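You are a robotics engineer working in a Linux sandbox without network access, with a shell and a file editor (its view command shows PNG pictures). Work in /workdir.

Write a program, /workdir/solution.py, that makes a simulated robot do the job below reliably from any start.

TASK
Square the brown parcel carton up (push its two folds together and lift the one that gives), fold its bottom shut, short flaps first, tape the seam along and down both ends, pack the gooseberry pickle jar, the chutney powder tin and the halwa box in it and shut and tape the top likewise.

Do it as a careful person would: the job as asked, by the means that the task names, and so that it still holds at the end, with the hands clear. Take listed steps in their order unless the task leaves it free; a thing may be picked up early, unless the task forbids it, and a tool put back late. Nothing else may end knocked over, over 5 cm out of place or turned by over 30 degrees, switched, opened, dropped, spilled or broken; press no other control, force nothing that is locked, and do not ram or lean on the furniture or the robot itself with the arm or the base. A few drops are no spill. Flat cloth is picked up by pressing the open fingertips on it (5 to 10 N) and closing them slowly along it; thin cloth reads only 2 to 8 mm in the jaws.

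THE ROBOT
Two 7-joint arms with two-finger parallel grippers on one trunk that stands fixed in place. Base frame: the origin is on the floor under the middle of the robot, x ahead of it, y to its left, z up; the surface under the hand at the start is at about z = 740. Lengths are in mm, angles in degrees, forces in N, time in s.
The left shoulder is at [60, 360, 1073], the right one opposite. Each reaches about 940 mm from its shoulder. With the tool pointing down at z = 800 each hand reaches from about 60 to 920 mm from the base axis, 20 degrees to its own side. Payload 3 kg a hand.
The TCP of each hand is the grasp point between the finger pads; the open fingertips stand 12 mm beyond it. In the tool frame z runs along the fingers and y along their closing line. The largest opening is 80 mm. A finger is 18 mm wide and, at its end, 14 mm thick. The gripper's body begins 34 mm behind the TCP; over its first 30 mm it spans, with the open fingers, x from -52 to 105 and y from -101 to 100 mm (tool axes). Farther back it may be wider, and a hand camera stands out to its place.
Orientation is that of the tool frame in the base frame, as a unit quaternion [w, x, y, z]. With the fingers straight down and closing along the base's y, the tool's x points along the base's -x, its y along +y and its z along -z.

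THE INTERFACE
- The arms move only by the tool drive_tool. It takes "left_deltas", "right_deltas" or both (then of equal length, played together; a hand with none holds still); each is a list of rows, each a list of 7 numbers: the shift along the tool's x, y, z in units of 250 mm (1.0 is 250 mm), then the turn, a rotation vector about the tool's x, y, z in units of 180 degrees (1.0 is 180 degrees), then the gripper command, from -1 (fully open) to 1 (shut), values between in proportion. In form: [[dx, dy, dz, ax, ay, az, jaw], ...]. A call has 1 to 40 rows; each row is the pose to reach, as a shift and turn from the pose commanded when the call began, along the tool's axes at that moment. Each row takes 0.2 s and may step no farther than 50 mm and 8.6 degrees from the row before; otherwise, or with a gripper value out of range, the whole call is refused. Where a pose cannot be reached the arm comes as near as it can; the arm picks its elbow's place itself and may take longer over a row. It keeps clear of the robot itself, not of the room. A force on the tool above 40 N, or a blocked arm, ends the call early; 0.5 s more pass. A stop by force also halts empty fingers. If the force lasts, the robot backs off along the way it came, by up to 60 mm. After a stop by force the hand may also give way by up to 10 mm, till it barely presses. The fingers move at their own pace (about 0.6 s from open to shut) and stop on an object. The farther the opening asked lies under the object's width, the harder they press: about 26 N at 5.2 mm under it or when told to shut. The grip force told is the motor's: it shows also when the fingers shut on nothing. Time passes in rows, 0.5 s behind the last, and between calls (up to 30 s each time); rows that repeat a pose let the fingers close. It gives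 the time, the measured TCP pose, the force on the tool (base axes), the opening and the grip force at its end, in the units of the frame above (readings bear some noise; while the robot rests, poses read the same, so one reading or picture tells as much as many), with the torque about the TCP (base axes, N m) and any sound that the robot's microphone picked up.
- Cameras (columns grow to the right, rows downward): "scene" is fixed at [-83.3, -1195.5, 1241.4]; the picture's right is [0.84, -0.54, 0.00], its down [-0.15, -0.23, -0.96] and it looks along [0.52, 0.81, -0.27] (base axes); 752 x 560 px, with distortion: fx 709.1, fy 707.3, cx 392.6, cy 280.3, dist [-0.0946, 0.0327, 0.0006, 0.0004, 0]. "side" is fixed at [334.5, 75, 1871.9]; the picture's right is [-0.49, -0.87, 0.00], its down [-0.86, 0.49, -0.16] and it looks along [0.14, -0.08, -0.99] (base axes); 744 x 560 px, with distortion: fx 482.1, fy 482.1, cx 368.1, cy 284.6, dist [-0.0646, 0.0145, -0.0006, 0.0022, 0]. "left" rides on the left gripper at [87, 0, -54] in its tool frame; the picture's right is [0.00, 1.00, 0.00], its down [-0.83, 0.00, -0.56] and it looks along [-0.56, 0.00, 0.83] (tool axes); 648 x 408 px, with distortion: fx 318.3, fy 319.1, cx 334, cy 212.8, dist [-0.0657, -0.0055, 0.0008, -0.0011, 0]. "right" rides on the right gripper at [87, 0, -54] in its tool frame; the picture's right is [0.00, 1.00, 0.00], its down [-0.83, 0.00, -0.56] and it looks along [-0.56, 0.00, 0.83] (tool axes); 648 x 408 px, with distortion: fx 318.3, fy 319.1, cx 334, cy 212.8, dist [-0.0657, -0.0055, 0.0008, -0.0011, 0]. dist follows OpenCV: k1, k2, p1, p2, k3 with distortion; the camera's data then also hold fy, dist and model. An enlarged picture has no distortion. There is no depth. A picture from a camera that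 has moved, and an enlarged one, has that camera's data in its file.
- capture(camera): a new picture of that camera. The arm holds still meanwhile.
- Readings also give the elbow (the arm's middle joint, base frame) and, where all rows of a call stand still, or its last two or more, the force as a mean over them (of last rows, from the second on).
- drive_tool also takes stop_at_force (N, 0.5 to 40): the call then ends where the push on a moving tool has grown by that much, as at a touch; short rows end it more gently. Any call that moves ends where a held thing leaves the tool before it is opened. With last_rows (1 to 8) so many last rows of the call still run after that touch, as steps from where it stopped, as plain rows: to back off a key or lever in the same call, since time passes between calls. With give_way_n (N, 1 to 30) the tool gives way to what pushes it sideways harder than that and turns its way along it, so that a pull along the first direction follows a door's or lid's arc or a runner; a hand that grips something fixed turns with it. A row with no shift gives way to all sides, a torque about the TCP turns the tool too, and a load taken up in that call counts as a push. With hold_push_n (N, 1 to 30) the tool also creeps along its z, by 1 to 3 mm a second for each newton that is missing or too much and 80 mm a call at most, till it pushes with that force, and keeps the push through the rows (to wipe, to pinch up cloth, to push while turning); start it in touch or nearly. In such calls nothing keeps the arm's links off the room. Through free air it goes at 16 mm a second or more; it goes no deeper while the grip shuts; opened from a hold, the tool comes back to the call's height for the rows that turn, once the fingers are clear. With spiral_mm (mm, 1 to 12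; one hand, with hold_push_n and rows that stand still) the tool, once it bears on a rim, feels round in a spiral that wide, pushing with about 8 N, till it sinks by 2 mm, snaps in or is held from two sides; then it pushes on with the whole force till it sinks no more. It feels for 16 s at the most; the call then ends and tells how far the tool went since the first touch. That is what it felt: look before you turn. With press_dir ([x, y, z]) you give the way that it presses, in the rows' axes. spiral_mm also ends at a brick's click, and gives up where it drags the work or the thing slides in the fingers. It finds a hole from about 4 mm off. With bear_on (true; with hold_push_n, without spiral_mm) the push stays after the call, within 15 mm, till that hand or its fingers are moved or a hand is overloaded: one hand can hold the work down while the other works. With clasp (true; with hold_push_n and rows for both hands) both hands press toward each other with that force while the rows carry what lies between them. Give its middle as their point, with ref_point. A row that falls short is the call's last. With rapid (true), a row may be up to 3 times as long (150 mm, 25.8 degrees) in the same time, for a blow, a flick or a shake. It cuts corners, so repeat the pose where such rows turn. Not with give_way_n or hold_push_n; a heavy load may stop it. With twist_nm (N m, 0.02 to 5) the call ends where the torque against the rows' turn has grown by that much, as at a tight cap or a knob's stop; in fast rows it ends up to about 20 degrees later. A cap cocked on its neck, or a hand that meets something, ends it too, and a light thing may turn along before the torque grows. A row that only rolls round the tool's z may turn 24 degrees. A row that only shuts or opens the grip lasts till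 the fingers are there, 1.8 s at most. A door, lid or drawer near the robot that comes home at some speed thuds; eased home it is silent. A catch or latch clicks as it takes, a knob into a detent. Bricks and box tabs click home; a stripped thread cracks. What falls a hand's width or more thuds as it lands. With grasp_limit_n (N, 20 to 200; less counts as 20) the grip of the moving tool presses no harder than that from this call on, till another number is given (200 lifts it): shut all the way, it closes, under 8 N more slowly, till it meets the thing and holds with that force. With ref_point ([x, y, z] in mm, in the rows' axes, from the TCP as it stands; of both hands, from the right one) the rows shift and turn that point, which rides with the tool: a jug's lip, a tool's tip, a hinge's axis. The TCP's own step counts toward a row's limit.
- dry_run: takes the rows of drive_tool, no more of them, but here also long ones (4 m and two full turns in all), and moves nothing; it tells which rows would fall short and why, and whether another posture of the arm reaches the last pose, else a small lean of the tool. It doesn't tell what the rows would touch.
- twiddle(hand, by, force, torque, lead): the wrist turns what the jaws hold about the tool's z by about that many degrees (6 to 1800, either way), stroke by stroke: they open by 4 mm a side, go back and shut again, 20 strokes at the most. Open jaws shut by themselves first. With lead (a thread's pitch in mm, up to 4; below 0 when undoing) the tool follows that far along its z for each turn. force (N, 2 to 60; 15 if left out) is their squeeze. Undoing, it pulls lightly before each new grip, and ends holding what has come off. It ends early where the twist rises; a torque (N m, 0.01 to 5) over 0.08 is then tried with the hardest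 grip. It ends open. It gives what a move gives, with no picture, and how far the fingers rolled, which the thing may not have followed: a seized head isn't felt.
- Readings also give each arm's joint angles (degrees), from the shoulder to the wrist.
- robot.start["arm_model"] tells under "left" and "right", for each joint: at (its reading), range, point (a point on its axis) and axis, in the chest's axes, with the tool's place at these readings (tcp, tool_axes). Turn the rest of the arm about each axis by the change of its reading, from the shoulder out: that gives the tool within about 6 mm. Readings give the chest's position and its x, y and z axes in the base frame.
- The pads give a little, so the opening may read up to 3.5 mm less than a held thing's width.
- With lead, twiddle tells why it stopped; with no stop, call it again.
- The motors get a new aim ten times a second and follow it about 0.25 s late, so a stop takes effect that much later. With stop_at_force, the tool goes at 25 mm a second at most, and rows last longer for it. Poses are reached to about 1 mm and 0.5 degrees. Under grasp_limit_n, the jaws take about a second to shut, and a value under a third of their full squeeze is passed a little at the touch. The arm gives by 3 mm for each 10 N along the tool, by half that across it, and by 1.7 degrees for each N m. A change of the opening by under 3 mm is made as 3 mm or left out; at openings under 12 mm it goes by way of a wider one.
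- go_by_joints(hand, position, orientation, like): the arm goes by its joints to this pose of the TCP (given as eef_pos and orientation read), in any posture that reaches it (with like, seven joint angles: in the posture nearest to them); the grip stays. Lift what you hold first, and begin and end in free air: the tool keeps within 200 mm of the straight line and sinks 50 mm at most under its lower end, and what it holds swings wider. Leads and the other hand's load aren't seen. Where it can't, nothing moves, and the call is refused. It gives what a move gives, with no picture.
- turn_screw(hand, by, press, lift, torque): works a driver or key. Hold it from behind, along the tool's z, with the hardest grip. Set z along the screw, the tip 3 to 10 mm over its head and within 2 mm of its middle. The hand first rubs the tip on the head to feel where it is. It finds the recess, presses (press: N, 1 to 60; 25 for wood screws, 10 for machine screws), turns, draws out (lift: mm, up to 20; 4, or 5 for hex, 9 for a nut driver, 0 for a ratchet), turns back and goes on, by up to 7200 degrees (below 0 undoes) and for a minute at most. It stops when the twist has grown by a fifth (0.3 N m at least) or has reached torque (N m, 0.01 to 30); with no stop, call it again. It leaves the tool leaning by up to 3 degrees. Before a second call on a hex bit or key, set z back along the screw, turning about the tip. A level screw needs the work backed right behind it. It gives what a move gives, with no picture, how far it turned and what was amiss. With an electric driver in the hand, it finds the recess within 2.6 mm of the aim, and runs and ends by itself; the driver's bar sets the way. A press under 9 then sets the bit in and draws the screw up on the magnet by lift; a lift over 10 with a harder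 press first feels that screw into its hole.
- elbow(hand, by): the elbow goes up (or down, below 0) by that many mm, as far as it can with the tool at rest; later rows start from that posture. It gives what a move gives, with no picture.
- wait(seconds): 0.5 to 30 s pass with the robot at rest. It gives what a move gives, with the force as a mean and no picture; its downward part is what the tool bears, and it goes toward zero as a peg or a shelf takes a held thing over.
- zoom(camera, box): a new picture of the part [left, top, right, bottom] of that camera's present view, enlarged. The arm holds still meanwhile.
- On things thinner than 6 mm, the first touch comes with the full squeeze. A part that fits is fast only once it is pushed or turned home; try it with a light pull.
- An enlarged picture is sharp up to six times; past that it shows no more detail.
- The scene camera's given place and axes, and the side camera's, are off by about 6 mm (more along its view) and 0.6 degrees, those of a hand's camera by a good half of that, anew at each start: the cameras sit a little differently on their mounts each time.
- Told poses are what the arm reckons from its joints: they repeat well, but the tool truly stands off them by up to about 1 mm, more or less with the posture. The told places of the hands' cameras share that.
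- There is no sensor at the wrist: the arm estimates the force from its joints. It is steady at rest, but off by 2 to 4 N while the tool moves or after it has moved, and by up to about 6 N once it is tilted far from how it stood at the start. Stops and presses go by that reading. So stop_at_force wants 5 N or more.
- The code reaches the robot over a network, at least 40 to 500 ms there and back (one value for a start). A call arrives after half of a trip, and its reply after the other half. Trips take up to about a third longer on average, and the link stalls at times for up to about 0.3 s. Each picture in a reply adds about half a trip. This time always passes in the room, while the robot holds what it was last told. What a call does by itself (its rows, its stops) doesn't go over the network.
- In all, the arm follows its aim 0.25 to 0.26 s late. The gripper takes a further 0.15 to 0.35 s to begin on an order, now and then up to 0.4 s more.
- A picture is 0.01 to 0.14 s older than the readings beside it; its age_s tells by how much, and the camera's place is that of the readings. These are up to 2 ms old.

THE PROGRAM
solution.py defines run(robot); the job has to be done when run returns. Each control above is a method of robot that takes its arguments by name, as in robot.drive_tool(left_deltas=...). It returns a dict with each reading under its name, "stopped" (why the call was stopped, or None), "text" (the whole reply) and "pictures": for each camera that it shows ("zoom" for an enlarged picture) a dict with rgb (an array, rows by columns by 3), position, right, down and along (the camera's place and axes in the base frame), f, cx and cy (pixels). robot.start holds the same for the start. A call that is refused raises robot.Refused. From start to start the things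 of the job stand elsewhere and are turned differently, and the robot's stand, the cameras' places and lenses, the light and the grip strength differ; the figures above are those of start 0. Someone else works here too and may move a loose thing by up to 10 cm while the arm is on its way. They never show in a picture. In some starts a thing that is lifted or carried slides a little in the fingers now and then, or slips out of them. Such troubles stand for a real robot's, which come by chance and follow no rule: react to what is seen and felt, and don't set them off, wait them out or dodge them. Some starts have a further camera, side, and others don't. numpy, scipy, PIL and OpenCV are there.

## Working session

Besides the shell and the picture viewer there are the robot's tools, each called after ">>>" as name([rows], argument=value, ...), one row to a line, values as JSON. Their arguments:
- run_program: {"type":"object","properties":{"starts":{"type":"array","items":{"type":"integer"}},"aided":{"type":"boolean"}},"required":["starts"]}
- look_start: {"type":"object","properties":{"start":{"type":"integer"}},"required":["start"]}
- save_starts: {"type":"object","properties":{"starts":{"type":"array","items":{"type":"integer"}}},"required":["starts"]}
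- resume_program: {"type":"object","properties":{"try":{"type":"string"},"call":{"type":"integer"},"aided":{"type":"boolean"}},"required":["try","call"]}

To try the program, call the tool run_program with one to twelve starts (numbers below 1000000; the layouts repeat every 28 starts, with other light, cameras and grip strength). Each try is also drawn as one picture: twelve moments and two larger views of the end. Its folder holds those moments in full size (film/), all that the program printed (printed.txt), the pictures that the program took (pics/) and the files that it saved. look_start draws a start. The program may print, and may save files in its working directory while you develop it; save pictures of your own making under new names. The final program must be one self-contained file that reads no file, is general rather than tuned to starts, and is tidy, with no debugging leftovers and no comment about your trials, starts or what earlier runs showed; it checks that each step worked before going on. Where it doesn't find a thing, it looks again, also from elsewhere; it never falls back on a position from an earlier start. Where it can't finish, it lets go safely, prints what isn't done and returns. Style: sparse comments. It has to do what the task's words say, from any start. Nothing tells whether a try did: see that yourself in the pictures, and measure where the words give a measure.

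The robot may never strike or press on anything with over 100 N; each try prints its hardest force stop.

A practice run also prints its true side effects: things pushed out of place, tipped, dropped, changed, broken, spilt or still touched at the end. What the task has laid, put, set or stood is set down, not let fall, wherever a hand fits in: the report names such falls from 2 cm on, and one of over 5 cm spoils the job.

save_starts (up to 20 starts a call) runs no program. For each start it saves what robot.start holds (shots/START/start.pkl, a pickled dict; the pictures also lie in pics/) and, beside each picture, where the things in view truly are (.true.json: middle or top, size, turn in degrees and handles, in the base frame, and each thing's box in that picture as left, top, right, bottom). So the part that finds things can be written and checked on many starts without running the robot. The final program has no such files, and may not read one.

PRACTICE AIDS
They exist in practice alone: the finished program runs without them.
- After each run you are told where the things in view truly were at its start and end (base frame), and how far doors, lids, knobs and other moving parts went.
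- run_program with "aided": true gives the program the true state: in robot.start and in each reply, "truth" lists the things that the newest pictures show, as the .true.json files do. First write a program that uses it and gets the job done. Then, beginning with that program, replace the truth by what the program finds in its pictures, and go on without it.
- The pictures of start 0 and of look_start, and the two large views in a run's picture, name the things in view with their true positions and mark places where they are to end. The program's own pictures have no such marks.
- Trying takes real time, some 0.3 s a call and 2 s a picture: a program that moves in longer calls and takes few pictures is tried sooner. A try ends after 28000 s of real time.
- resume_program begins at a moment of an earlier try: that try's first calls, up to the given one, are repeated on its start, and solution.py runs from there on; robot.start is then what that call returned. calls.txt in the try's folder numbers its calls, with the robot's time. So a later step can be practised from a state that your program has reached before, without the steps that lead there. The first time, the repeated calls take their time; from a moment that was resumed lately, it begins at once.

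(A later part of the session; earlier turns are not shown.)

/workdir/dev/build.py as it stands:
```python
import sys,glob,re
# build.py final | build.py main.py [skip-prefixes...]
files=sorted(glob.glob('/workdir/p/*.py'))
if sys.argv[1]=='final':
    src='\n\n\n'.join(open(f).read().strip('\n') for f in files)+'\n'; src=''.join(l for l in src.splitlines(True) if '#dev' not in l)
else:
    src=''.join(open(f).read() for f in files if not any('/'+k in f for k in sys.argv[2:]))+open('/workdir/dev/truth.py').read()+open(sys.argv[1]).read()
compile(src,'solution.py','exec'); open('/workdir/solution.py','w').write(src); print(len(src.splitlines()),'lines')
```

```bash
cd /workdir; cat p/00_base.py p/10_arm.py p/15_ground.py
```

```text
"""Erect a flat carton, tape its bottom, pack three items and tape its top.

Carton axes: e runs along its length (to the robot's right), n across it (away from the robot).
Lengths are in mm, angles in degrees. A hand pose is (position, rotation matrix[, opening]).
"""
import contextlib
import dataclasses
import functools
import itertools
import math
import re

import cv2
import numpy as np
from scipy.ndimage import gaussian_filter1d, map_coordinates
from scipy.optimize import least_squares
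from scipy.spatial.transform import Rotation

TABLE = 740.0
HANDS = ('left', 'right')
SIDE = {'left': -1, 'right': 1}


class Failed(Exception):
    """A step could not be done."""


# ---------------------------------------------------------------- geometry

def V(*a):
    return np.array(a, float)


def sind(a):
    return math.sin(math.radians(a))


def cosd(a):
    return math.cos(math.radians(a))


def wrap(a, period=360):
    return (a + period / 2) % period - period / 2


def unit(v):
    return np.asarray(v, float) / np.linalg.norm(v)


def heading(a):
    return V(cosd(a), sind(a), 0)


def rot(axis, deg):
    return cv2.Rodrigues(unit(axis) * math.radians(deg))[0]


def rotvec(R):
    return Rotation.from_matrix(R).as_rotvec()


def frame(z, x):
    """Tool axes with the fingers along z and the camera towards x."""
    z = unit(z)
    x = unit(x - z * (x @ z))
    return np.column_stack([x, np.cross(z, x), z])


def tip_at(point, R, x=0.0, y=0.0):
    """Hand pose that puts the point (x, y) of the fingertips' end face at point."""
    return point - R @ V(x, y, 12), R


def shifted(pose, by):
    return (pose[0] + by, *pose[1:])


def between(a, b, rows):
    turn = rotvec(a[1].T @ b[1])
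    return [(a[0] + (b[0] - a[0]) * t, a[1] @ cv2.Rodrigues(turn * t)[0]) for t in np.arange(1, rows + 1) / rows]


def row_count(a, b, step, turn):
    angle = math.degrees(np.linalg.norm(rotvec(a[1].T @ b[1])))
    return max(1, math.ceil(np.linalg.norm(b[0] - a[0]) / step), math.ceil(angle / turn))


X, Y, UP = np.eye(3)
DOWN = frame(-UP, -X)


class Spot:
    """A place and heading on the table."""

    def __init__(self, x, y, yaw):
        self.c, self.yaw = V(x, y, TABLE), yaw
        self.e, self.n = heading(yaw), heading(yaw + 90)

    def at(self, s=0.0, n=0.0, z=0.0):
        return self.c + self.e * s + self.n * n + UP * z

    def moved(self, s=0.0, n=0.0):
        return Spot(*self.at(s, n)[:2], self.yaw)

    def near(self, other, distance, angle):
        return np.linalg.norm(self.c - other.c) <= distance and abs(wrap(self.yaw - other.yaw)) <= angle


def route_between(a, b, lag=1.0, count=5):
    """Places from a to b; with a lag over 1 the turning comes late."""
    return [Spot(*(a.c + (b.c - a.c) * t)[:2], a.yaw + wrap(b.yaw - a.yaw) * t ** lag) for t in np.linspace(0, 1, count)]


# ---------------------------------------------------------------- arms

STRETCHED = 27.0  # elbow angle of the longest reach
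LINKS = 21  # spheres around an arm's links

# Solids are modelled as rows of spheres (x, y, z, radius).
HAND = np.array([(0, y, z, 9) for y in (-32, 0, 32) for z in (3, -12, -27)]
                + [(0, y, z, 22) for y in np.linspace(-80, 80, 7) for z in (-55, -80)]
                + [(-36, 0, -66, 19), (89, 0, -69, 21), (62, 0, -82, 10), (45, 0, -95, 10)]
                + [(0, 0, z, 46) for z in (-125, -160, -210, -245)], float)
GUN = np.array([(-68, 28, 22, 55), (-118, -8, 38, 30), (-164, -33, 53, 20), (72, 0, -24, 16), (105, 0, -34, 16)], float)
ITEM = np.array([(0, 0, 35, 36)], float)


def placed(solid, pose):
    return np.column_stack([solid[:, :3] @ pose[1].T + pose[0], solid[:, 3]])


def gap(a, b):
    return float((np.linalg.norm(a[:, None, :3] - b[None, :, :3], axis=2) - a[:, None, 3] - b[None, :, 3]).min())


class Arm:
    """Kinematics of one arm, used to choose postures."""

    def __init__(self, start, hand):
        model, chest = start['arm_model'][hand], np.array(start['chest axes'], float).T
        origin = np.array(start['chest position'], float)
        self.side, self.zero = SIDE[hand], np.array(model['at'], float)
        self.low, self.high = np.array(model['range'], float).T
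        self.low[3] = max(self.low[3], STRETCHED)
        self.points = np.array(model['point'], float) @ chest.T + origin
        self.axes = np.array([unit(chest @ a) for a in np.array(model['axis'], float)])
        self.tcp = chest @ np.array(model['tcp'], float) + origin
        self.tool = Rotation.from_matrix(chest @ np.array(model['tool_axes'], float).T).as_matrix()
        self.skew = np.array([np.cross(np.eye(3), a) for a in self.axes])

    def forward(self, q):
        a = np.radians(q - self.zero)[:, None, None]
        turns = np.eye(3) + np.sin(a) * self.skew + (1 - np.cos(a)) * (self.skew @ self.skew)
        R, t, points, axes = np.eye(3), np.zeros(3), np.empty((7, 3)), np.empty((7, 3))
        for i in range(7):
            points[i], axes[i] = R @ self.points[i] + t, R @ self.axes[i]
            R = R @ turns[i]
            t = points[i] - R @ self.points[i]
        return R @ self.tcp + t, R @ self.tool, points, axes

    def solve(self, q, pose, relax=2, steps=20):
        """Joint angles near q for the pose, and their distance from the limits (below 0: not reached)."""
        for i in range(relax + steps):
            p, R, points, axes = self.forward(q)
            miss = np.r_[(pose[0] - p) / 300, cv2.Rodrigues(pose[1] @ R.T)[0][:, 0]]
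            if i >= relax and np.linalg.norm(miss) < 2e-3:
                return q, float(np.minimum(q - self.low, self.high - q).min())
            J = np.vstack([np.cross(axes, p - points).T / 300, axes.T])
            inverse = J.T @ np.linalg.inv(J @ J.T + 1e-4 * np.eye(6))
            move = inverse @ miss
            if i < relax:
                inward = -0.06 * ((2 * q - self.low - self.high) / (self.high - self.low)) ** 5
                move += inward - inverse @ (J @ inward)
            move *= min(1.0, 0.35 / max(1e-9, abs(move).max()))
            q = np.clip(q + np.degrees(move), self.low, self.high)
        return q, -100 * float(np.linalg.norm(miss))

    def follow(self, q, way):
        """Postures along the way, and the smallest margin met."""
        q, worst = self.solve(np.array(q, float), way[0], steps=60)
        postures = [q]
        for a, b in zip(way, way[1:]):
            for pose in between(a, b, row_count(a, b, 70, 20)):
                q, margin = self.solve(q, pose)
                worst = min(worst, margin)
            postures.append(q)
        return postures, worst

    def keeps_close(self, q, route):
        """Whether a straight move of the joints to the route's end stays near the route, and the tool near a straight line."""
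        line = np.linspace(q, route[-1], len(route) + 1)
        path, wanted = (np.array([self.forward(q)[0] for q in qs]) for qs in (line, route))
        chord = np.linspace(path[0], path[-1], 20)
        return (np.linalg.norm(path[1:] - wanted, axis=1).max() < 50 and path[:, 2].min() > chord[:, 2].min() - 30
                and np.linalg.norm(path[:, None] - chord, axis=2).min(1).max() < 150)

    def body(self, q):
        """Spheres around the links and, after these, around the hand."""
        p, R, points, axes = self.forward(q)
        shoulder, elbow, wrist = points[0], points[3], points[4]
        upper, fore, across = unit(points[2] - shoulder), axes[4] * np.sign(axes[4] @ (wrist - elbow)), axes[5] * self.side
        links = ([(*(shoulder - UP * k), 65) for k in (0, 100, 200)] + [(*(shoulder + axes[1] * k), 58) for k in (-75, 75)]
                 + [(*(shoulder + upper * k), 58) for k in (110, 170, 230)] + [(*(elbow + axes[3] * k), 55) for k in (-58, 0, 58)]
                 + [(*(wrist - fore * k + across * out), r) for k, out, r in (
                     (320, 0, 54), (265, 0, 54), (220, 0, 54), (180, 50, 42), (140, 80, 28), (100, 88, 28), (55, 95, 28),
                     (0, 30, 50), (0, 82, 50), (0, -5, 45))])
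        return np.vstack([links, placed(HAND, (p, R))])


# ---------------------------------------------------------------- table map

def rectangle(spot, s, n):
    return np.array([spot.at(a, b) for a, b in ((s[0], n[0]), (s[1], n[0]), (s[1], n[1]), (s[0], n[1]))])


def circle(middle, radius):
    return np.array([middle + radius * heading(a) for a in range(0, 360, 15)])


def dotted(outline, z=0.0):
    """Points along a closed outline, as spheres without a radius."""
    points = np.vstack([np.linspace(a, b, 2 + int(np.linalg.norm(b - a) / 20)) for a, b in zip(outline, np.roll(outline, 1, 0))])
    return np.column_stack([points + UP * z, np.zeros(len(points))])


def gun_outlines(spot):
    head = np.vstack([circle(spot.at(36.5, 11), 53), circle(spot.at(141, -50), 13), spot.at(-21, -30), spot.at(150, -10)])
    return [cv2.convexHull(head[:, :2].astype(np.float32))[:, 0], rectangle(spot, (-153, -21), (-30, -5))]


class Ground:
    """Map of the table top and of what stands on it."""
    CELL, CORNER, SHAPE = 4.0, V(100, -900), (260, 400)

    def __init__(self):
        self.things, self.table = {}, None

    def points(self):
        cells = np.stack(np.indices(self.SHAPE), -1)
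        return np.dstack([self.CORNER + cells * self.CELL, np.full(self.SHAPE, TABLE)])

    def look_up(self, field, points):
        cells = np.clip(np.rint((points[:, :2] - self.CORNER) / self.CELL).astype(int), 0, np.array(self.SHAPE) - 1)
        return field[cells[:, 0], cells[:, 1]]

    def fill(self, outlines):
        mask = np.zeros(self.SHAPE, np.uint8)
        for outline in outlines:
            cells = (outline[:, :2] - self.CORNER) / self.CELL
            cv2.fillPoly(mask, [np.rint(cells[:, ::-1] * 16).astype(np.int32)], 1, shift=4)
        return mask > 0

    def distance(self, mask):
        """Distance of each cell from the masked area, negative within it."""
        outside, inside = (cv2.distanceTransform(m.astype(np.uint8), cv2.DIST_L2, 5) for m in (~mask, mask))
        return np.minimum(outside - inside, 500) * self.CELL

    def mark(self, name, top, outlines):
        self.things[name] = top, self.distance(self.fill(outlines))

    def clearance(self, solid, ignore=()):
        least = 1000.0
        for name, (top, field) in self.things.items():
            if name not in ignore:
                aside, above = self.look_up(field, solid), solid[:, 2] - TABLE - top
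                apart = np.where((aside > 0) & (above > 0), np.hypot(aside, above), np.maximum(aside, above))
                least = min(least, float((apart - solid[:, 3]).min()))
        return least

    def support(self, points):
        """How far the points lie within the table's edges."""
        return float(-self.look_up(self.table, points).max())
```

```bash
cd /workdir; cat p/20_rig.py; ls runs/125_start138/pics | tail -30; ls runs/125_start138/film
```

```text
# ---------------------------------------------------------------- motion

class Blocked(Failed):
    """A move ended early."""


class Refused(Blocked):
    """A move was not begun."""


def key(left=None, right=None, step=45, turn=8):
    """One waypoint of a way; a hand without a pose holds still. step and turn set the speed."""
    return {'left': left, 'right': right, 'step': step, 'turn': turn}


def pair(pose_of, step=45, turn=8):
    return key(pose_of(-1), pose_of(1), step, turn)


def jaws(pose, opening):
    return pose[0], pose[1], opening


def tracks(way):
    """The poses of each hand that the way uses, in step with each other and closely spaced."""
    poses = {h: [k[h] for k in way] for h in HANDS if any(k[h] for k in way)}
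    for own in poses.values():
        for i, pose in enumerate(own):
            own[i] = pose or (own[i - 1] if i else next(p for p in own if p))
    out = {h: own[:1] for h, own in poses.items()}
    for i in range(1, len(way)):
        rows = max(row_count(own[i - 1], own[i], 50, 15) for own in poses.values())
        for h, own in poses.items():
            out[h] += between(own[i - 1], own[i], rows)
    return out


def unwound(turns):
    """The rotation vectors (in half turns), continued past a half turn without a jump."""
    out = turns[:1]
    for turn in turns[1:]:
        out.append(min((turn, turn - 2 * turn / (np.linalg.norm(turn) + 1e-9)), key=lambda t: np.linalg.norm(t - out[-1])))
    return out


def shortfall(text):
    """By how much, in mm, a reply says that poses are missed; a degree counts as 4 mm."""
    return max((float(mm) + 4 * float(deg) for mm, deg in re.findall(r'short by ([\d.]+) mm and ([\d.]+)', text)), default=math.inf)


class Rig:
    """The robot, driven by hand poses in the base frame."""

    def __init__(self, robot, ground):
        self.robot, self.reply, self.ground = robot, robot.start, ground
        self.arms = {h: Arm(robot.start, h) for h in HANDS}
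        self.aim = {h: jaws(self.pose(h), 80) for h in HANDS}
        self.load = dict.fromkeys(HANDS)
        self.heard = ''

    def pose(self, hand):
        w, x, y, z = self.reply[hand + '_orientation']
        return V(*self.reply[hand + '_eef_pos']), Rotation.from_quat([x, y, z, w]).as_matrix()

    def joints(self, hand):
        return V(*self.reply[hand + '_joint angles'])

    def opening(self, hand):
        return self.reply[hand + '_grip_width']

    def send(self, control, **arguments):
        try:
            self.reply = getattr(self.robot, control)(**arguments)
        except self.robot.Refused as refusal:
            raise Refused(str(refusal)) from None
        self.heard += ' '.join(line for line in self.reply['text'].split('\n') if line.startswith('heard'))

    def hears(self, sound, way, **options):
        """Follow the way and tell whether the sound came meanwhile."""
        self.heard = ''
        self.follow(way, **options)
        return sound in self.heard

    def resume(self, hands):
        for h in hands:
            self.aim[h] = jaws(self.pose(h), self.aim[h][2])

    def follow(self, way, **options):
        """Drive along the way. Returns False if stop_at_force ended it."""
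        rows = {h: [] for h in HANDS if any(k[h] for k in way)}
        at = {h: self.aim[h] for h in rows}
        for k in way:
            to = {h: (*k[h], at[h][2])[:3] if k[h] else at[h] for h in rows}
            count = max(row_count(at[h], to[h], k['step'], k['turn']) for h in rows)
            for h in rows:
                rows[h] += [jaws(pose, to[h][2]) for pose in between(at[h], to[h], count)]
            at = to
        total = max(map(len, rows.values()), default=0)
        return all(self.drive({h: own[i:i + 40] for h, own in rows.items()}, options) for i in range(0, total, 40))

    def deltas(self, rows):
        deltas = {}
        for h, own in rows.items():
            origin, axes, _ = self.aim[h]
            turns = unwound([rotvec(axes.T @ R) / math.pi for _, R, _ in own])
            deltas[h + '_deltas'] = [[*(axes.T @ (p - origin) / 250).tolist(), *turn.tolist(), 1 - w / 40]
                                     for (p, _, w), turn in zip(own, turns)]
        return deltas

    def drive(self, rows, options):
        self.send('drive_tool', **self.deltas(rows), **options)
        self.aim.update({h: own[-1] for h, own in rows.items()})
        why, short = self.reply['stopped'], 'out of reach' in self.reply['text']
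        missed = 'hold_push_n' not in options and any(np.linalg.norm(self.pose(h)[0] - self.aim[h][0]) > 20 for h in rows)
        if short or 'hold_push_n' in options:
            self.resume(rows)
        if missed or short and shortfall(self.reply['text']) > 20:
            why = why or 'a pose is out of reach'
        if not why:
            return True
        self.resume(rows)
        if 'stop_at_force' in options and 'limit' not in why and 'force' in why:
            return False
        for h in rows:
            if self.opening(h) < 10 or 'left the tool' in why and f'{h} hand' in why:
                self.load[h] = None
        raise Blocked(why)

    def solid(self, hand, q):
        body = self.arms[hand].body(q)
        if self.load[hand] is None:
            return body
        return np.vstack([body, placed(self.load[hand], self.arms[hand].forward(q))])

    def room(self, hand, postures):
        """How near the arm's links come to the table and what stands on it."""
        links = np.vstack([self.arms[hand].body(q)[11:LINKS] for q in postures])
        return min(self.ground.clearance(links), (links[:, 2] - links[:, 3]).min() - TABLE - 20)

    def neutral(self, hand, pose):
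        """The pose; or, at its place, one that lets an empty hand make a wide turn to it the right way round."""
        wide = self.load[hand] is None and np.linalg.norm(rotvec(self.aim[hand][1].T @ pose[1])) > 2
        return pose[0], DOWN if wide else pose[1]

    def postures(self, hand, track, afresh):
        """Ways for the arm to follow the track, best first: (worth, postures, whether it needs a change of posture)."""
        arm, now = self.arms[hand], self.joints(hand)
        lead, lead_margin = arm.follow(now, [self.pose(hand), self.neutral(hand, track[0]), track[0]])
        starts, middle = [(lead[-1], False)] * (lead_margin > 0 and not afresh), len(track) // 2
        seeds = V(0, 0, 20, 120, 0, 70, -20) + np.random.default_rng(1).normal(size=(24, 7)) * V(40, 35, 40, 20, 60, 25, 90)
        for seed in seeds:
            q, margin = arm.solve(np.clip(seed, arm.low, arm.high), track[middle], relax=25, steps=40)
            if margin > 0:
                q, margin = arm.solve(arm.follow(q, track[middle::-1])[0][-1], track[0], relax=6)
                if margin > 0 and all(abs(q - other).max() > 12 for other, _ in starts):
                    starts.append((q, True))
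        found = []
        for q, change in starts:
            qs, margin = arm.follow(q, track)
            effort = change * (6 + 0.01 * abs(q - now).sum()) + 0.02 * (abs(q[0]) + abs(q[2]))
            found.append((min(margin, self.room(hand, qs) / 3, 22) - effort, qs, change))
        return sorted(found, key=lambda f: -f[0])[:6]

    def plan(self, way, failed, afresh):
        """The changes of posture, by hand, that suit the way best, keep the arms apart and avoid the failed sets."""
        choices = {h: [(worth, qs[0], change, [self.solid(h, q) for q in qs]) for worth, qs, change in self.postures(h, track, afresh)]
                   for h, track in tracks(way).items()}

        def worth(chosen):
            own = [choice[0] for choice in chosen.values()]
            if len(own) > 1:
                apart = min(min(gap(a[:LINKS], b), gap(a, b[:LINKS])) for a, b in zip(chosen['left'][3], chosen['right'][3]))
                own.append(min(apart - 25, 40) / 2)
            return min(own) + 0.1 * sum(own) - 30 * sum(all(abs(chosen[h][1] - q).max() < 10 for h, q in bad.items()) for bad in failed)

        sets = [dict(zip(choices, chosen)) for chosen in itertools.product(*choices.values())]
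        if not sets:
            raise Blocked('no posture reaches the work')
        return {h: choice[1] for h, choice in max(sets, key=worth).items() if choice[2]}

    def make_way(self, hand, postures):
        """Move the other hand aside while the arm would come near it in these postures."""
        other, solids = HANDS[hand == 'left'], [self.solid(hand, q) for q in postures]
        for x, aside in ((420, 450), (380, 580), (300, 700)):
            p, R, _ = self.aim[other]
            if -SIDE[other] * p[1] < aside - 10 and min(gap(solid, self.solid(other, self.joints(other))) for solid in solids) < 60:
                self.follow([key(**{other: (V(x, -SIDE[other] * aside, max(p[2], TABLE + 400)), R)})])

    def change_posture(self, hand, posture):
        """Go to the posture by the joints, in legs along a route that stays high."""
        arm, now = self.arms[hand], self.joints(hand)
        posture = np.clip(posture, arm.low + 14, arm.high - 14)

        def legs(via):
            return np.vstack([np.linspace(a, b, 2 + int(abs(b - a).max() / 15))[1:] for a, b in ((now, via), (via, posture))])

        def worth(via):
            moving = np.vstack([self.solid(hand, q)[LINKS - 3:] for q in legs(via)])
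            room = min(self.ground.clearance(moving), (moving[:, 2] - moving[:, 3]).min() - TABLE - 130, moving[:, 0].min() - 180)
            return min(room, 60) - 0.1 * np.linalg.norm(via - middle)

        middle = (now + posture) / 2
        noise = np.random.default_rng(1).normal(size=(30, 7)) * V(20, 20, 20, 20, 30, 30, 10)
        route = legs(max(np.clip(np.vstack([middle, middle + noise]), arm.low + 18, arm.high - 18), key=worth))
        self.make_way(hand, route)
        while len(route):
            count = next(n for n in range(len(route), 0, -1) if n == 1 or arm.keeps_close(self.joints(hand), route[:n]))
            p, R = arm.forward(route[count - 1])[:2]
            x, y, z, w = Rotation.from_matrix(R).as_quat().tolist()
            self.send('go_by_joints', hand=hand, position=p.tolist(), orientation=[w, x, y, z], like=route[count - 1].tolist())
            self.resume([hand])
            if self.reply['stopped']:
                raise Blocked(self.reply['stopped'])
            route = route[count:]

    def faults(self, lead, way, tolerance):
        """The sets of present postures at the way's start, by hand, in which the lead and the way cannot be followed."""
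        track, start = tracks(lead + way), len(next(iter(tracks(lead + way[:1]).values())))
        postures = {h: self.arms[h].follow(self.joints(h), [self.pose(h)] + own)[0][1:] for h, own in track.items()}
        if len(track) == 1:
            self.make_way(*next(iter(postures.items())))
        chosen = np.unique(np.linspace(0, len(next(iter(track.values()))) - 1, 40).round().astype(int))
        text = self.rehearse({h: [own[i] for i in chosen] for h, own in track.items()})
        if shortfall(text) < tolerance:
            text = ''
        if 'other arm' in text:
            return [{h: postures[h][start - 1] for h in track}]
        return [{h: postures[h][start - 1]} for h in track if f'{h} hand would fall short' in text or self.room(h, postures[h]) < 5]

    def rehearse(self, rows):
        """What the robot says about the rows, or about as many of them as it takes."""
        try:
            return self.robot.dry_run(**self.deltas({h: [jaws(pose, 80) for pose in own] for h, own in rows.items()}))['text']
        except self.robot.Refused:
            count = len(next(iter(rows.values()))) * 4 // 5
            return self.rehearse({h: own[:count] for h, own in rows.items()}) if count else ''

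    def enter(self, way, spot, afresh=False):
        """Bring the hands to the way's start, in fit postures and by way of high poses on their own sides of the spot."""
        outer, failed = {}, []
        self.resume(HANDS)
        for h, ((p, R, *_), *_) in tracks(way).items():
            y = spot.c[1] - SIDE[h] * max(190, SIDE[h] * (spot.c[1] - p[1]))
            hanging = 0 if self.load[h] is None else -(self.load[h][:, :3] @ R[2] - self.load[h][:, 3]).min()
            outer[h] = V(np.clip(p[0], 350, 520), y, max(p[2], TABLE + max(350, 265 + hanging))), R
        way = [key(**outer), key(**{h: next(k[h] for k in way if k[h]) for h in outer})] + way
        for tolerance in (0, 0, 0, 8, 14, 20):
            for h, posture in self.plan(way, failed, afresh and not failed).items() if failed or afresh else ():
                try:
                    self.change_posture(h, posture)
                except Refused:
                    failed.append({h: posture})
            lead = [key(**{h: self.neutral(h, pose) for h, pose in outer.items()})]
            faults = self.faults(lead, way, tolerance)
            if not faults:
                return self.follow(lead + way[:2])
            failed += faults
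        raise Blocked('no posture suits the work')

    def withdraw(self):
        """Let go of everything but a load, back off, rise and uncross the arms."""
        self.resume(HANDS)
        loose, back, high = {}, {}, {}
        apart = unit((self.aim['right'][0] - self.aim['left'][0]) * V(1, 1, 0)) * all(p[2] < TABLE + 250 for p, _, _ in self.aim.values())
        for h, (p, R, _) in self.aim.items():
            empty = self.load[h] is None
            loose[h] = p + apart * SIDE[h] * 15 * empty, R, min(80, self.opening(h) + 14) * empty
            back[h] = loose[h][0] - R[:, 2] * 40 * empty * (p[2] < TABLE + 250), R
            high[h] = V(*back[h][0][:2], max(back[h][0][2], TABLE + (270 if empty else 420))), R
        way = [key(**loose, step=6)] * 3 + [key(**back, step=15), key(**high, step=30)]
        p, R = high['left']
        if p[1] < high['right'][0][1] + 150:
            way += [key((V(min(p[0], 330), y, p[2]), R)) for y in (p[1], 300)]
        for stretch in (way[:4], way[4:5], way[5:]):
            with contextlib.suppress(Blocked):
                self.follow(stretch)


113_right.json
113_right.png
126_left.json
126_left.png
162_left.json
162_left.png
163_right.json
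163_right.png
167_left.json
167_left.png
168_right.json
168_right.png
172_right.json
172_right.png
176_left.json
176_left.png
177_right.json
177_right.png
187_left.json
187_left.png
188_right.json
188_right.png
193_left.json
193_left.png
194_right.json
194_right.png
198_left.json
198_left.png
199_right.json
199_right.png
00_0s.png
01_24s.png
02_44s.png
03_65s.png
04_86s.png
05_114s.png
06_156s.png
07_194s.png
08_238s.png
09_285s.png
10_342s.png
11_400s.png
```

```bash
cd /workdir; python3 -c "
from PIL import Image
d='runs/125_start138/pics/'
n=['176_left','177_right','187_left','188_right','193_left','194_right']
im=Image.new('RGB',(648*2,408*3))
for i,k in enumerate(n): im.paste(Image.open(d+k+'.png'),(648*(i%2),408*(i//2)))
im.save('/tmp/a.png')
"; cat dev/mk.sh; cat dev/lib.py; ls dev; grep -n "dev" p/*.py | head -20
```

```text
#!/bin/bash
# mk.sh last [verbose] [run-folder step] [experiment]
cd /workdir; python3 dev/build.py dev/m_full.py
R=None; [ -n "$3" ] && R="'/workdir/runs/$3/state$4.pkl'" && python3 -c "import pickle;print('call',pickle.load(open($R,'rb'))['n'])"
echo "LAST,VERBOSE,RESUME=$1,${2:-0},$R" >> solution.py
[ -n "$5" ] && cat $5 >> solution.py; python3 -c "compile(open('solution.py').read(),'s','exec')"
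import glob
exec(''.join(open(f).read() for f in sorted(glob.glob('/workdir/p/*.py'))))
np.set_printoptions(suppress=True,linewidth=200,precision=1)
def azimuth(v): return math.degrees(math.atan2(v[1], v[0]))
build.py
col.py
d1.py
ed.py
edges.json
fake.py
g1.py
geo.py
guns.json
h1.py
itemviews.pkl
k9.py
lib.py
lk.py
m_full.py
m_jump.py
m_survey.py
mk.sh
pv.py
q.py
s1.py
s10.py
s11.py
s12.py
s13.py
s14.py
s15.py
s16.py
s17.py
s18.py
s19.py
s2.py
s20.py
s21.py
s22.py
s23.py
s24.py
s25.py
s26.py
s27.py
s28.py
s29.py
s3.py
s30.py
s31.py
s32.py
s33.py
s34.py
s35.py
s36.py
s37.py
s38.py
s39.py
s4.py
s40.py
s41.py
s5.py
s6.py
s7.py
s8.py
s9.py
scan.py
sm.py
t1.py
t2.py
tp.py
truth.py
unused.py
v1.py
v2.py
v3.py
v4.py
w1.py
x.py
x_drop.py
x_flip.py
x_halwa.py
x_lay.py
x_pack.py
x_press.py
x_tip.py
p/40_eyes.py:266:        print('seam', np.round(least, 2))  #dev
p/40_eyes.py:277:            print('gun', fallen, scores.max().round(2), round(agreeing, 2), np.round([view.share('blue', core).mean() for view in views], 1))  #dev
p/40_eyes.py:300:        print('edge', [round(float(f[0]), 2) for f in found])  #dev
p/40_eyes.py:318:        print('hold', state, (abs(misses(state)) < 1.5).sum(), len(rays))  #dev
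p/40_eyes.py:339:        print('item', name[:5], scores[best].round(2), round(agreeing, 2), on_table.round(2))  #dev
p/40_eyes.py:349:        print('box', scores.max().round(2), round(agreeing, 2))  #dev
p/40_eyes.py:369:        print('fallen', name[:5], rated.max().round(2))  #dev
p/40_eyes.py:377:        print('inside', name[:5], score)  #dev
p/50_job.py:257:            self.note(depth)  #dev
p/50_job.py:264:            self.note(stage)  #dev
p/50_job.py:272:        self.note('show')  #dev
```

View /tmp/a.png

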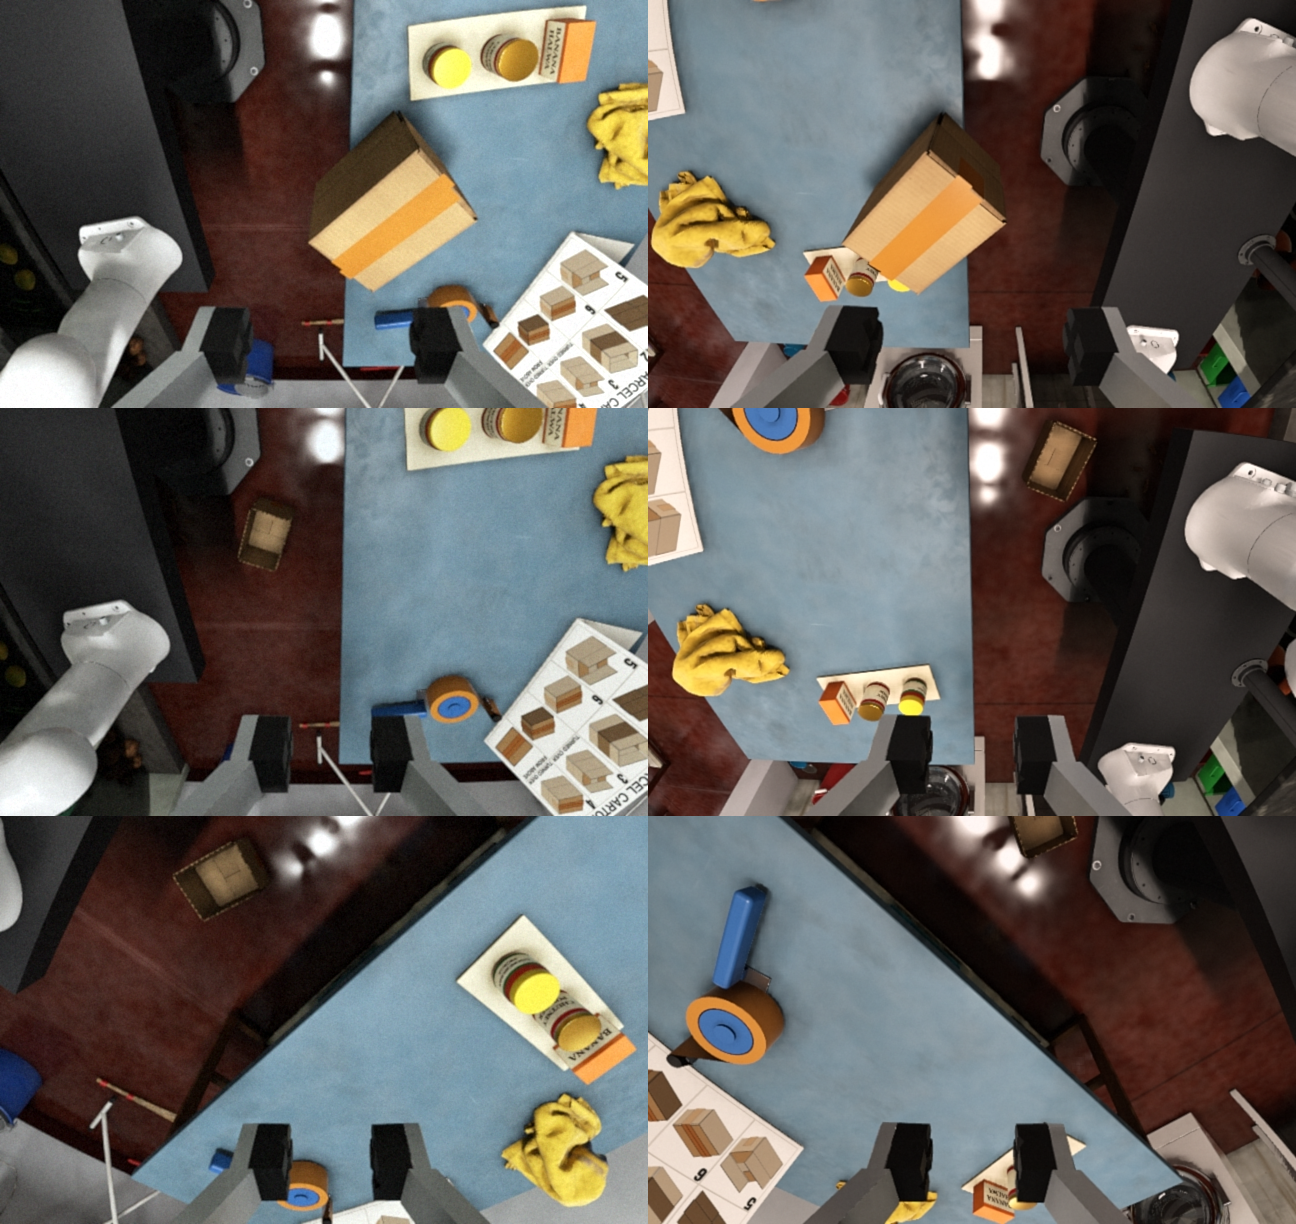

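```bash
cd /workdir; cat dev/m_full.py; sed -n 375,410p p/40_eyes.py; cat dev/edges.json | head -c 1500
```

```text
def freeze(o):
    if isinstance(o,dict): return {k:freeze(v) for k,v in o.items() if k!='pictures'}
    if isinstance(o,(list,tuple)): return type(o)(freeze(v) for v in o)
    if type(o).__name__ in ('Spot','Carton','Item','Arm','Ground','Hold'): return {'__c':type(o).__name__,'d':freeze(o.__dict__)}
    return o
def thaw(o):
    if isinstance(o,dict) and '__c' in o: x=object.__new__(globals()[o['__c']]); x.__dict__.update(thaw(o['d'])); return dataclasses.replace(x,short=(x.short,)*2,long=(x.long,)*2) if o['__c']=='Carton' and not isinstance(x.short,tuple) else x
    if isinstance(o,dict): return {k:thaw(v) for k,v in o.items()}
    if isinstance(o,(list,tuple)): return type(o)(thaw(v) for v in o)
    return o
QLOG=[]
class Proxy:
    def __init__(s,robot,n): s.r,s.n,s.start,s.Refused,s.T,s.t,s.shots=robot,n,robot.start,robot.Refused,{},0,[]; s.fresh={}
    def __getattr__(s,name):
        def f(**k):
            s.n+=1
            try: r=getattr(s.r,name)(**k)
            except s.Refused as e: print(f'   #{s.n} REFUSED {name}: {e}',k.get('hand',''),V(*k.get('like',[])).round(),V(*k.get('position',[])).round()); raise
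            s.t=r.get('t',s.t)
            if name in('drive_tool','go_by_joints'): QLOG.append((name,k,{a:b for a,b in r.items() if 'joint a' in a or 'eef' in a or 'orient' in a or a=='stopped'}))
            if name=='dry_run':
                if 'short' in r['text']: print(f'   #{s.n} dry',r['text'][:330].replace('\n',' '))
                return r
            if name=='capture':
                t=tdict(r.get('truth') or [])
                for nm,x in t.items():
                    if nm in s.T and 'centre' in x and not nm.startswith('carton ') and nm!='carton':
                        d=V(*x['centre'])-V(*s.T[nm]['centre'])
                        if np.linalg.norm(d)>8: print(f"   #{s.n} MOVED {nm[:10]} by{d} to{V(*x['centre'])} {x.get('foot_top_z')}")
                s.T.update(t); s.fresh.update(t)
                s.shots.append(dict(n=s.n,hand=k['camera'],pic=r['pictures'][k['camera']],truth=t))
            elif name!='wait':
                s.fresh={}
                heard=' '.join(l for l in r['text'].split('\n') if l.startswith('heard'))
                if r['stopped'] or heard and VERBOSE is not None or VERBOSE or name=='go_by_joints':
                    rows=len(k.get('left_deltas') or k.get('right_deltas') or [])
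                    print(f"   #{s.n} t{s.t:.0f} {name[:5]} {k.get('hand','')} {rows} L{V(*r['left_ft_force'])} {r['left_grip_width']:.0f} R{V(*r['right_ft_force'])} {r['right_grip_width']:.0f} {heard} {(r['stopped'] or '')[:90]}"+(f" q{V(*r[k['hand']+'_joint angles']).round()}" if 'hand' in k else ''))
            return r
        return f
def derr(a,b): d=a.c-b.c; return f'({d@b.e:.1f},{d@b.n:.1f},{wrap(a.yaw-b.yaw):.1f})'
def spy(job,px):
    eyes=job.eyes; fit,gun,item=eyes.fit_carton,eyes.gun,eyes.item
    def fit2(views,guess,*a,**k):
        c,q=fit(views,guess,*a,**k); o=f'  #{px.n} fit {cs(c)} q{q:.2f} from{derr(guess.spot,c.spot)}'
        try: t=true_carton(px.fresh,guess); o+=f' err{derr(c.spot,t.spot)} true th{t.angle:.0f} {"up" if t.standing else "ly"} {flaps(px.fresh)}'
        except Exception as e: pass
        px.shots[-1].setdefault('fits',[]).append(freeze((guess,c,q,len(views),dict(eyes.mounts)))); print(o); return c,q
    def gun2(*a,**k):
        g=gun(*a,**k); x=px.fresh.get('blue tape gun')
        print(f'  #{px.n} gun',g and (sp(g.spot),g.fallen),x and g and derr(g.spot,Spot(*x['centre'][:2],x['yaw'])),x and x['centre']); return g
    def item2(views,name,*a,**k):
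        i=item(views,name,*a,**k); x=px.fresh.get(name)
        print(f'  #{px.n} {name[:5]}',i and (sp(i.spot),i.top),x and i and (derr(i.spot,Spot(*x['centre'][:2],x['yaw'])),x['foot_top_z'][1]-740)); return i
    eyes.fit_carton,eyes.gun,eyes.item=fit2,gun2,item2
def run(robot):
    first=0; px=Proxy(robot,0); t0=time.time()
    if RESUME:
        st=pickle.load(open(RESUME,'rb')); first=st['step']; px.n=st['n']; px.start=dict(st['start'],**{k:v for k,v in robot.start.items() if k not in('arm_model',)})
    job=Job(px)
    if RESUME:
        d=thaw(st['job']); job.ground.__dict__.update(d.pop('ground').__dict__); job.__dict__.update(d); job.rig.__dict__.update(thaw(st['rig'])); job.eyes.mounts=st['mounts']
    spy(job,px)
    try:
        for i,(name,step,test) in enumerate(job.steps()):
            if i<first: continue
            pickle.dump(dict(step=i,n=px.n,start=freeze(px.start),mounts=job.eyes.mounts,job=freeze({k:v for k,v in job.__dict__.items() if k not in('rig','eyes','views')}),
                             rig=freeze({k:getattr(job.rig,k) for k in('aim','load')})),open(f'state{i}.pkl','wb'))
            if i>LAST: break
            print(f'== {i} {name} #{px.n} t{px.t:.0f} real{time.time()-t0:.0f}'); job.perform(step,test)
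            if i==0: print('  work',sp(job.work))
    except Exception as e: print(traceback.format_exc()[-700:])
    print(f'== end #{px.n} t{px.t:.0f} real{time.time()-t0:.0f}')
    pickle.dump(px.shots,open('shots2.pkl','wb')); pickle.dump(QLOG,open('qlog.pkl','wb'))
def peek(job,tag='',cams=('side',)):
    px=job.rig.robot; px.fresh={}
    for c in cams: px.capture(camera=c)
    try: t=true_carton(px.fresh,job.carton); o=f'{derr(t.spot,job.carton.spot)} th{t.angle:.0f} {flaps(px.fresh)}'
    except Exception: o='?'
    print(f'  #{px.n} {tag} {o} L{job.rig.force("left")} {job.rig.opening("left"):.0f} R{job.rig.force("right")} {job.rig.opening("right"):.0f}')

def true_hold(job):
    x=job.rig.robot.fresh.get('blue tape gun')
    if not x or not x.get('handles'): return None
    p,R=job.rig.pose('right'); c,h=R.T@(V(*x['centre'])-p),R.T@(V(*x['handles'][0])-p)
    d=c-h; tilt=math.degrees(math.atan2(d[2],-d[0])); H=Hold(tilt); g=H.tool@c
    H.along,H.above=g[0]+143.5,g[2]; H.y=(g[1],(H.tool@h)[1]); return H
def hs(H): return H and f'hold({H.tilt:.1f},{H.along:.1f},{H.above:.1f})'+(f' y{V(*H.y)}' if hasattr(H,'y') else '')
def loc(job,H):
    p,R=job.rig.pose('right'); b=job.carton.spot; d=p+R@H.tool.T@H.roller-b.c; return f'({d@b.e:.0f},{d@b.n:.0f},{d[2]-job.carton.hinge-6:.0f})'
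def st(job,tag,cams=('right',)):
    b=job.carton.spot; rig=job.rig; px=rig.robot; T=V(*rig.reply['right_torque'])@b.n; w=rig.opening('right'); F={h:V(rig.force(h)@b.e,rig.force(h)@b.n,rig.force(h)[2]) for h in HANDS}; px.fresh={}
    for c in cams: px.capture(camera=c)
    try: t=true_carton(px.fresh,job.carton); o=f'{derr(t.spot,b)} {flaps({k:v for k,v in px.fresh.items() if ("back " in k or "front " in k) and ("top" in k)==job.carton.shut})}'
    except Exception: o=''
    H=true_hold(job); px.shots[-1]['hold']=freeze(H)
    print(f"  #{px.n} {tag} R{loc(job,H or Hold())} FR{F['right']} FL{F['left']} T{T:.2f} w{w:.1f} {hs(H)} {o} {rig.heard.replace('heard: ','')}"); rig.heard=''
    return H
def keep(job,name,step):
    rig=job.rig
    pickle.dump(dict(step=step,n=rig.robot.n,start=freeze(rig.robot.start),mounts=job.eyes.mounts,job=freeze({k:v for k,v in job.__dict__.items() if k not in('rig','eyes','views')}),rig=freeze({k:getattr(rig,k) for k in('aim','load')})),open(f'state{name}.pkl','wb'))

def note(self,tag):
    if NOTES: h=self.rig.heard; st(self,f'{tag} {hs(self.hold)[4:]}'); self.rig.heard=h
NOTES=1
Job.note=note
Rig.force=lambda self,hand: V(*self.reply[hand+'_ft_force'])
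        kind = KINDS[name]
        score = max(match([view], kind.colour, kind.rim, kind.height + FLOOR, places_about(spot, 20, 5, kind.yaws)).max() for view in views)
        print('inside', name[:5], score)  #dev
        return score > 0.5

    def items(self, views):
        """All items that can be found. The jar's lid is the brighter of the two."""
        found = {}
        for name in KINDS:
            item = self.item(views, name, Spot(600, 160, 0), 300, [other.spot for other in found.values()], 0.3)
            if item:
                found[name] = item
        if JAR in found and TIN in found:
            def brightness(item):
                lid = disc(16)[:, :3] + item.spot.at(0, 0, item.top)
                return np.nanmedian([view.read(view.rgb[..., 1], view.pixels(lid)) for view in views])

            found[TIN], found[JAR] = sorted((found[JAR], found[TIN]), key=brightness)
        return found

    def map_table(self, views, carton, gun, items):
        """Enter the table's edges and whatever else stands on it in the map."""
        ground, points = self.ground, self.ground.points()
        free = opened(np.any([view.share('table', points) > 0.9 for view in views], 0), 5)
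        flat = ground.fill([rectangle(carton.spot, (-112, 252), (-133, 133))])
        labels = cv2.connectedComponents((free | flat).astype(np.uint8))[1]
        free &= labels == labels[flat][0]
        ground.table = ground.distance(ground.fill([cv2.boxPoints(cv2.minAreaRect(points[free][:, :2].astype(np.float32)))]))
        ground.mark('gun', 58, gun_outlines(gun))
        for name, item in items.items():
            ground.mark(name, item.top, [KINDS[name].outline(item.spot)])
        rest = opened((ground.table < -12) & ~free & ~flat & (ground.things['gun'][1] > 25), 3)
        tall = opened(rest & (np.min([ground.things[name][1] for name in items], 0) > 70), 9)
        ground.things['low'] = 8, ground.distance(rest) - 5
        ground.things['tall'] = 130, ground.distance(tall)
        ground.things['high'] = 270, np.maximum(ground.distance(tall), 70 - ground.distance(free))
{"0": {"edge": 288.0, "right": -704.0, "gun": [518.0, -354.0, 17.0]}, "1": {"edge": 250, "right": -885, "gun": [460.0, -538.0, 10.0]}, "2": {"edge": 392.0, "right": -808.0, "gun": [597.0, -544.0, 13.0]}, "3": {"edge": 356.0, "right": -880.0, "gun": [568.0, -503.0, 22.0]}, "4": {"edge": 388.0, "right": -680.0, "gun": [594.0, -433.0, 13.0]}, "5": {"edge": 388.0, "right": -724.0, "gun": [581.0, -390.0, 9.0]}, "6": {"edge": 292.0, "right": -824.0, "gun": [494, -535, 19]}, "7": {"edge": 400.0, "right": -744.0, "gun": [619.0, -463.0, -13.0]}, "8": {"edge": 408.0, "right": -736.0, "gun": [620.0, -380.0, 10.0]}, "9": {"edge": 392.0, "right": -776.0, "gun": [593, -505, 10]}, "10": {"edge": 396.0, "right": -784.0, "gun": [617.0, -482.0, 24.0]}, "11": {"edge": 396, "right": -690, "gun": [599, -422, 1]}, "12": {"edge": 305, "right": -870, "gun": [513.0, -588.0, 9.0]}, "13": {"edge": 444.0, "right": -804.0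, "gun": [655.0, -458.0, 7.0]}, "14": {"edge": 360, "right": -870, "gun": [570.0, -580.0, 10.0]}, "15": {"edge": 396.0, "right": -724.0, "gun": [620.2351469353629, -439.65629707756136, 6.077645612399465]}, "16": {"edge": 340.0, "right": -840.0, "gun": [567.0, -530.0, 35.0]}, "17": {"edge": 404.0, "right": -820.0, "gun": [613.3145002922711, -552.5998722611253, 4.498952567037846]}, "18": {"edge": 356.0, "right": -760.0, "gun": [562.70055395878, -484.85189607383063, 6.497693790841714]}, "19": {"edge": 508.0, "right": -664.0, "gun": [720.0, -380.0, 10.0]}, "20": {"edge": 448.0, "right": -784
```

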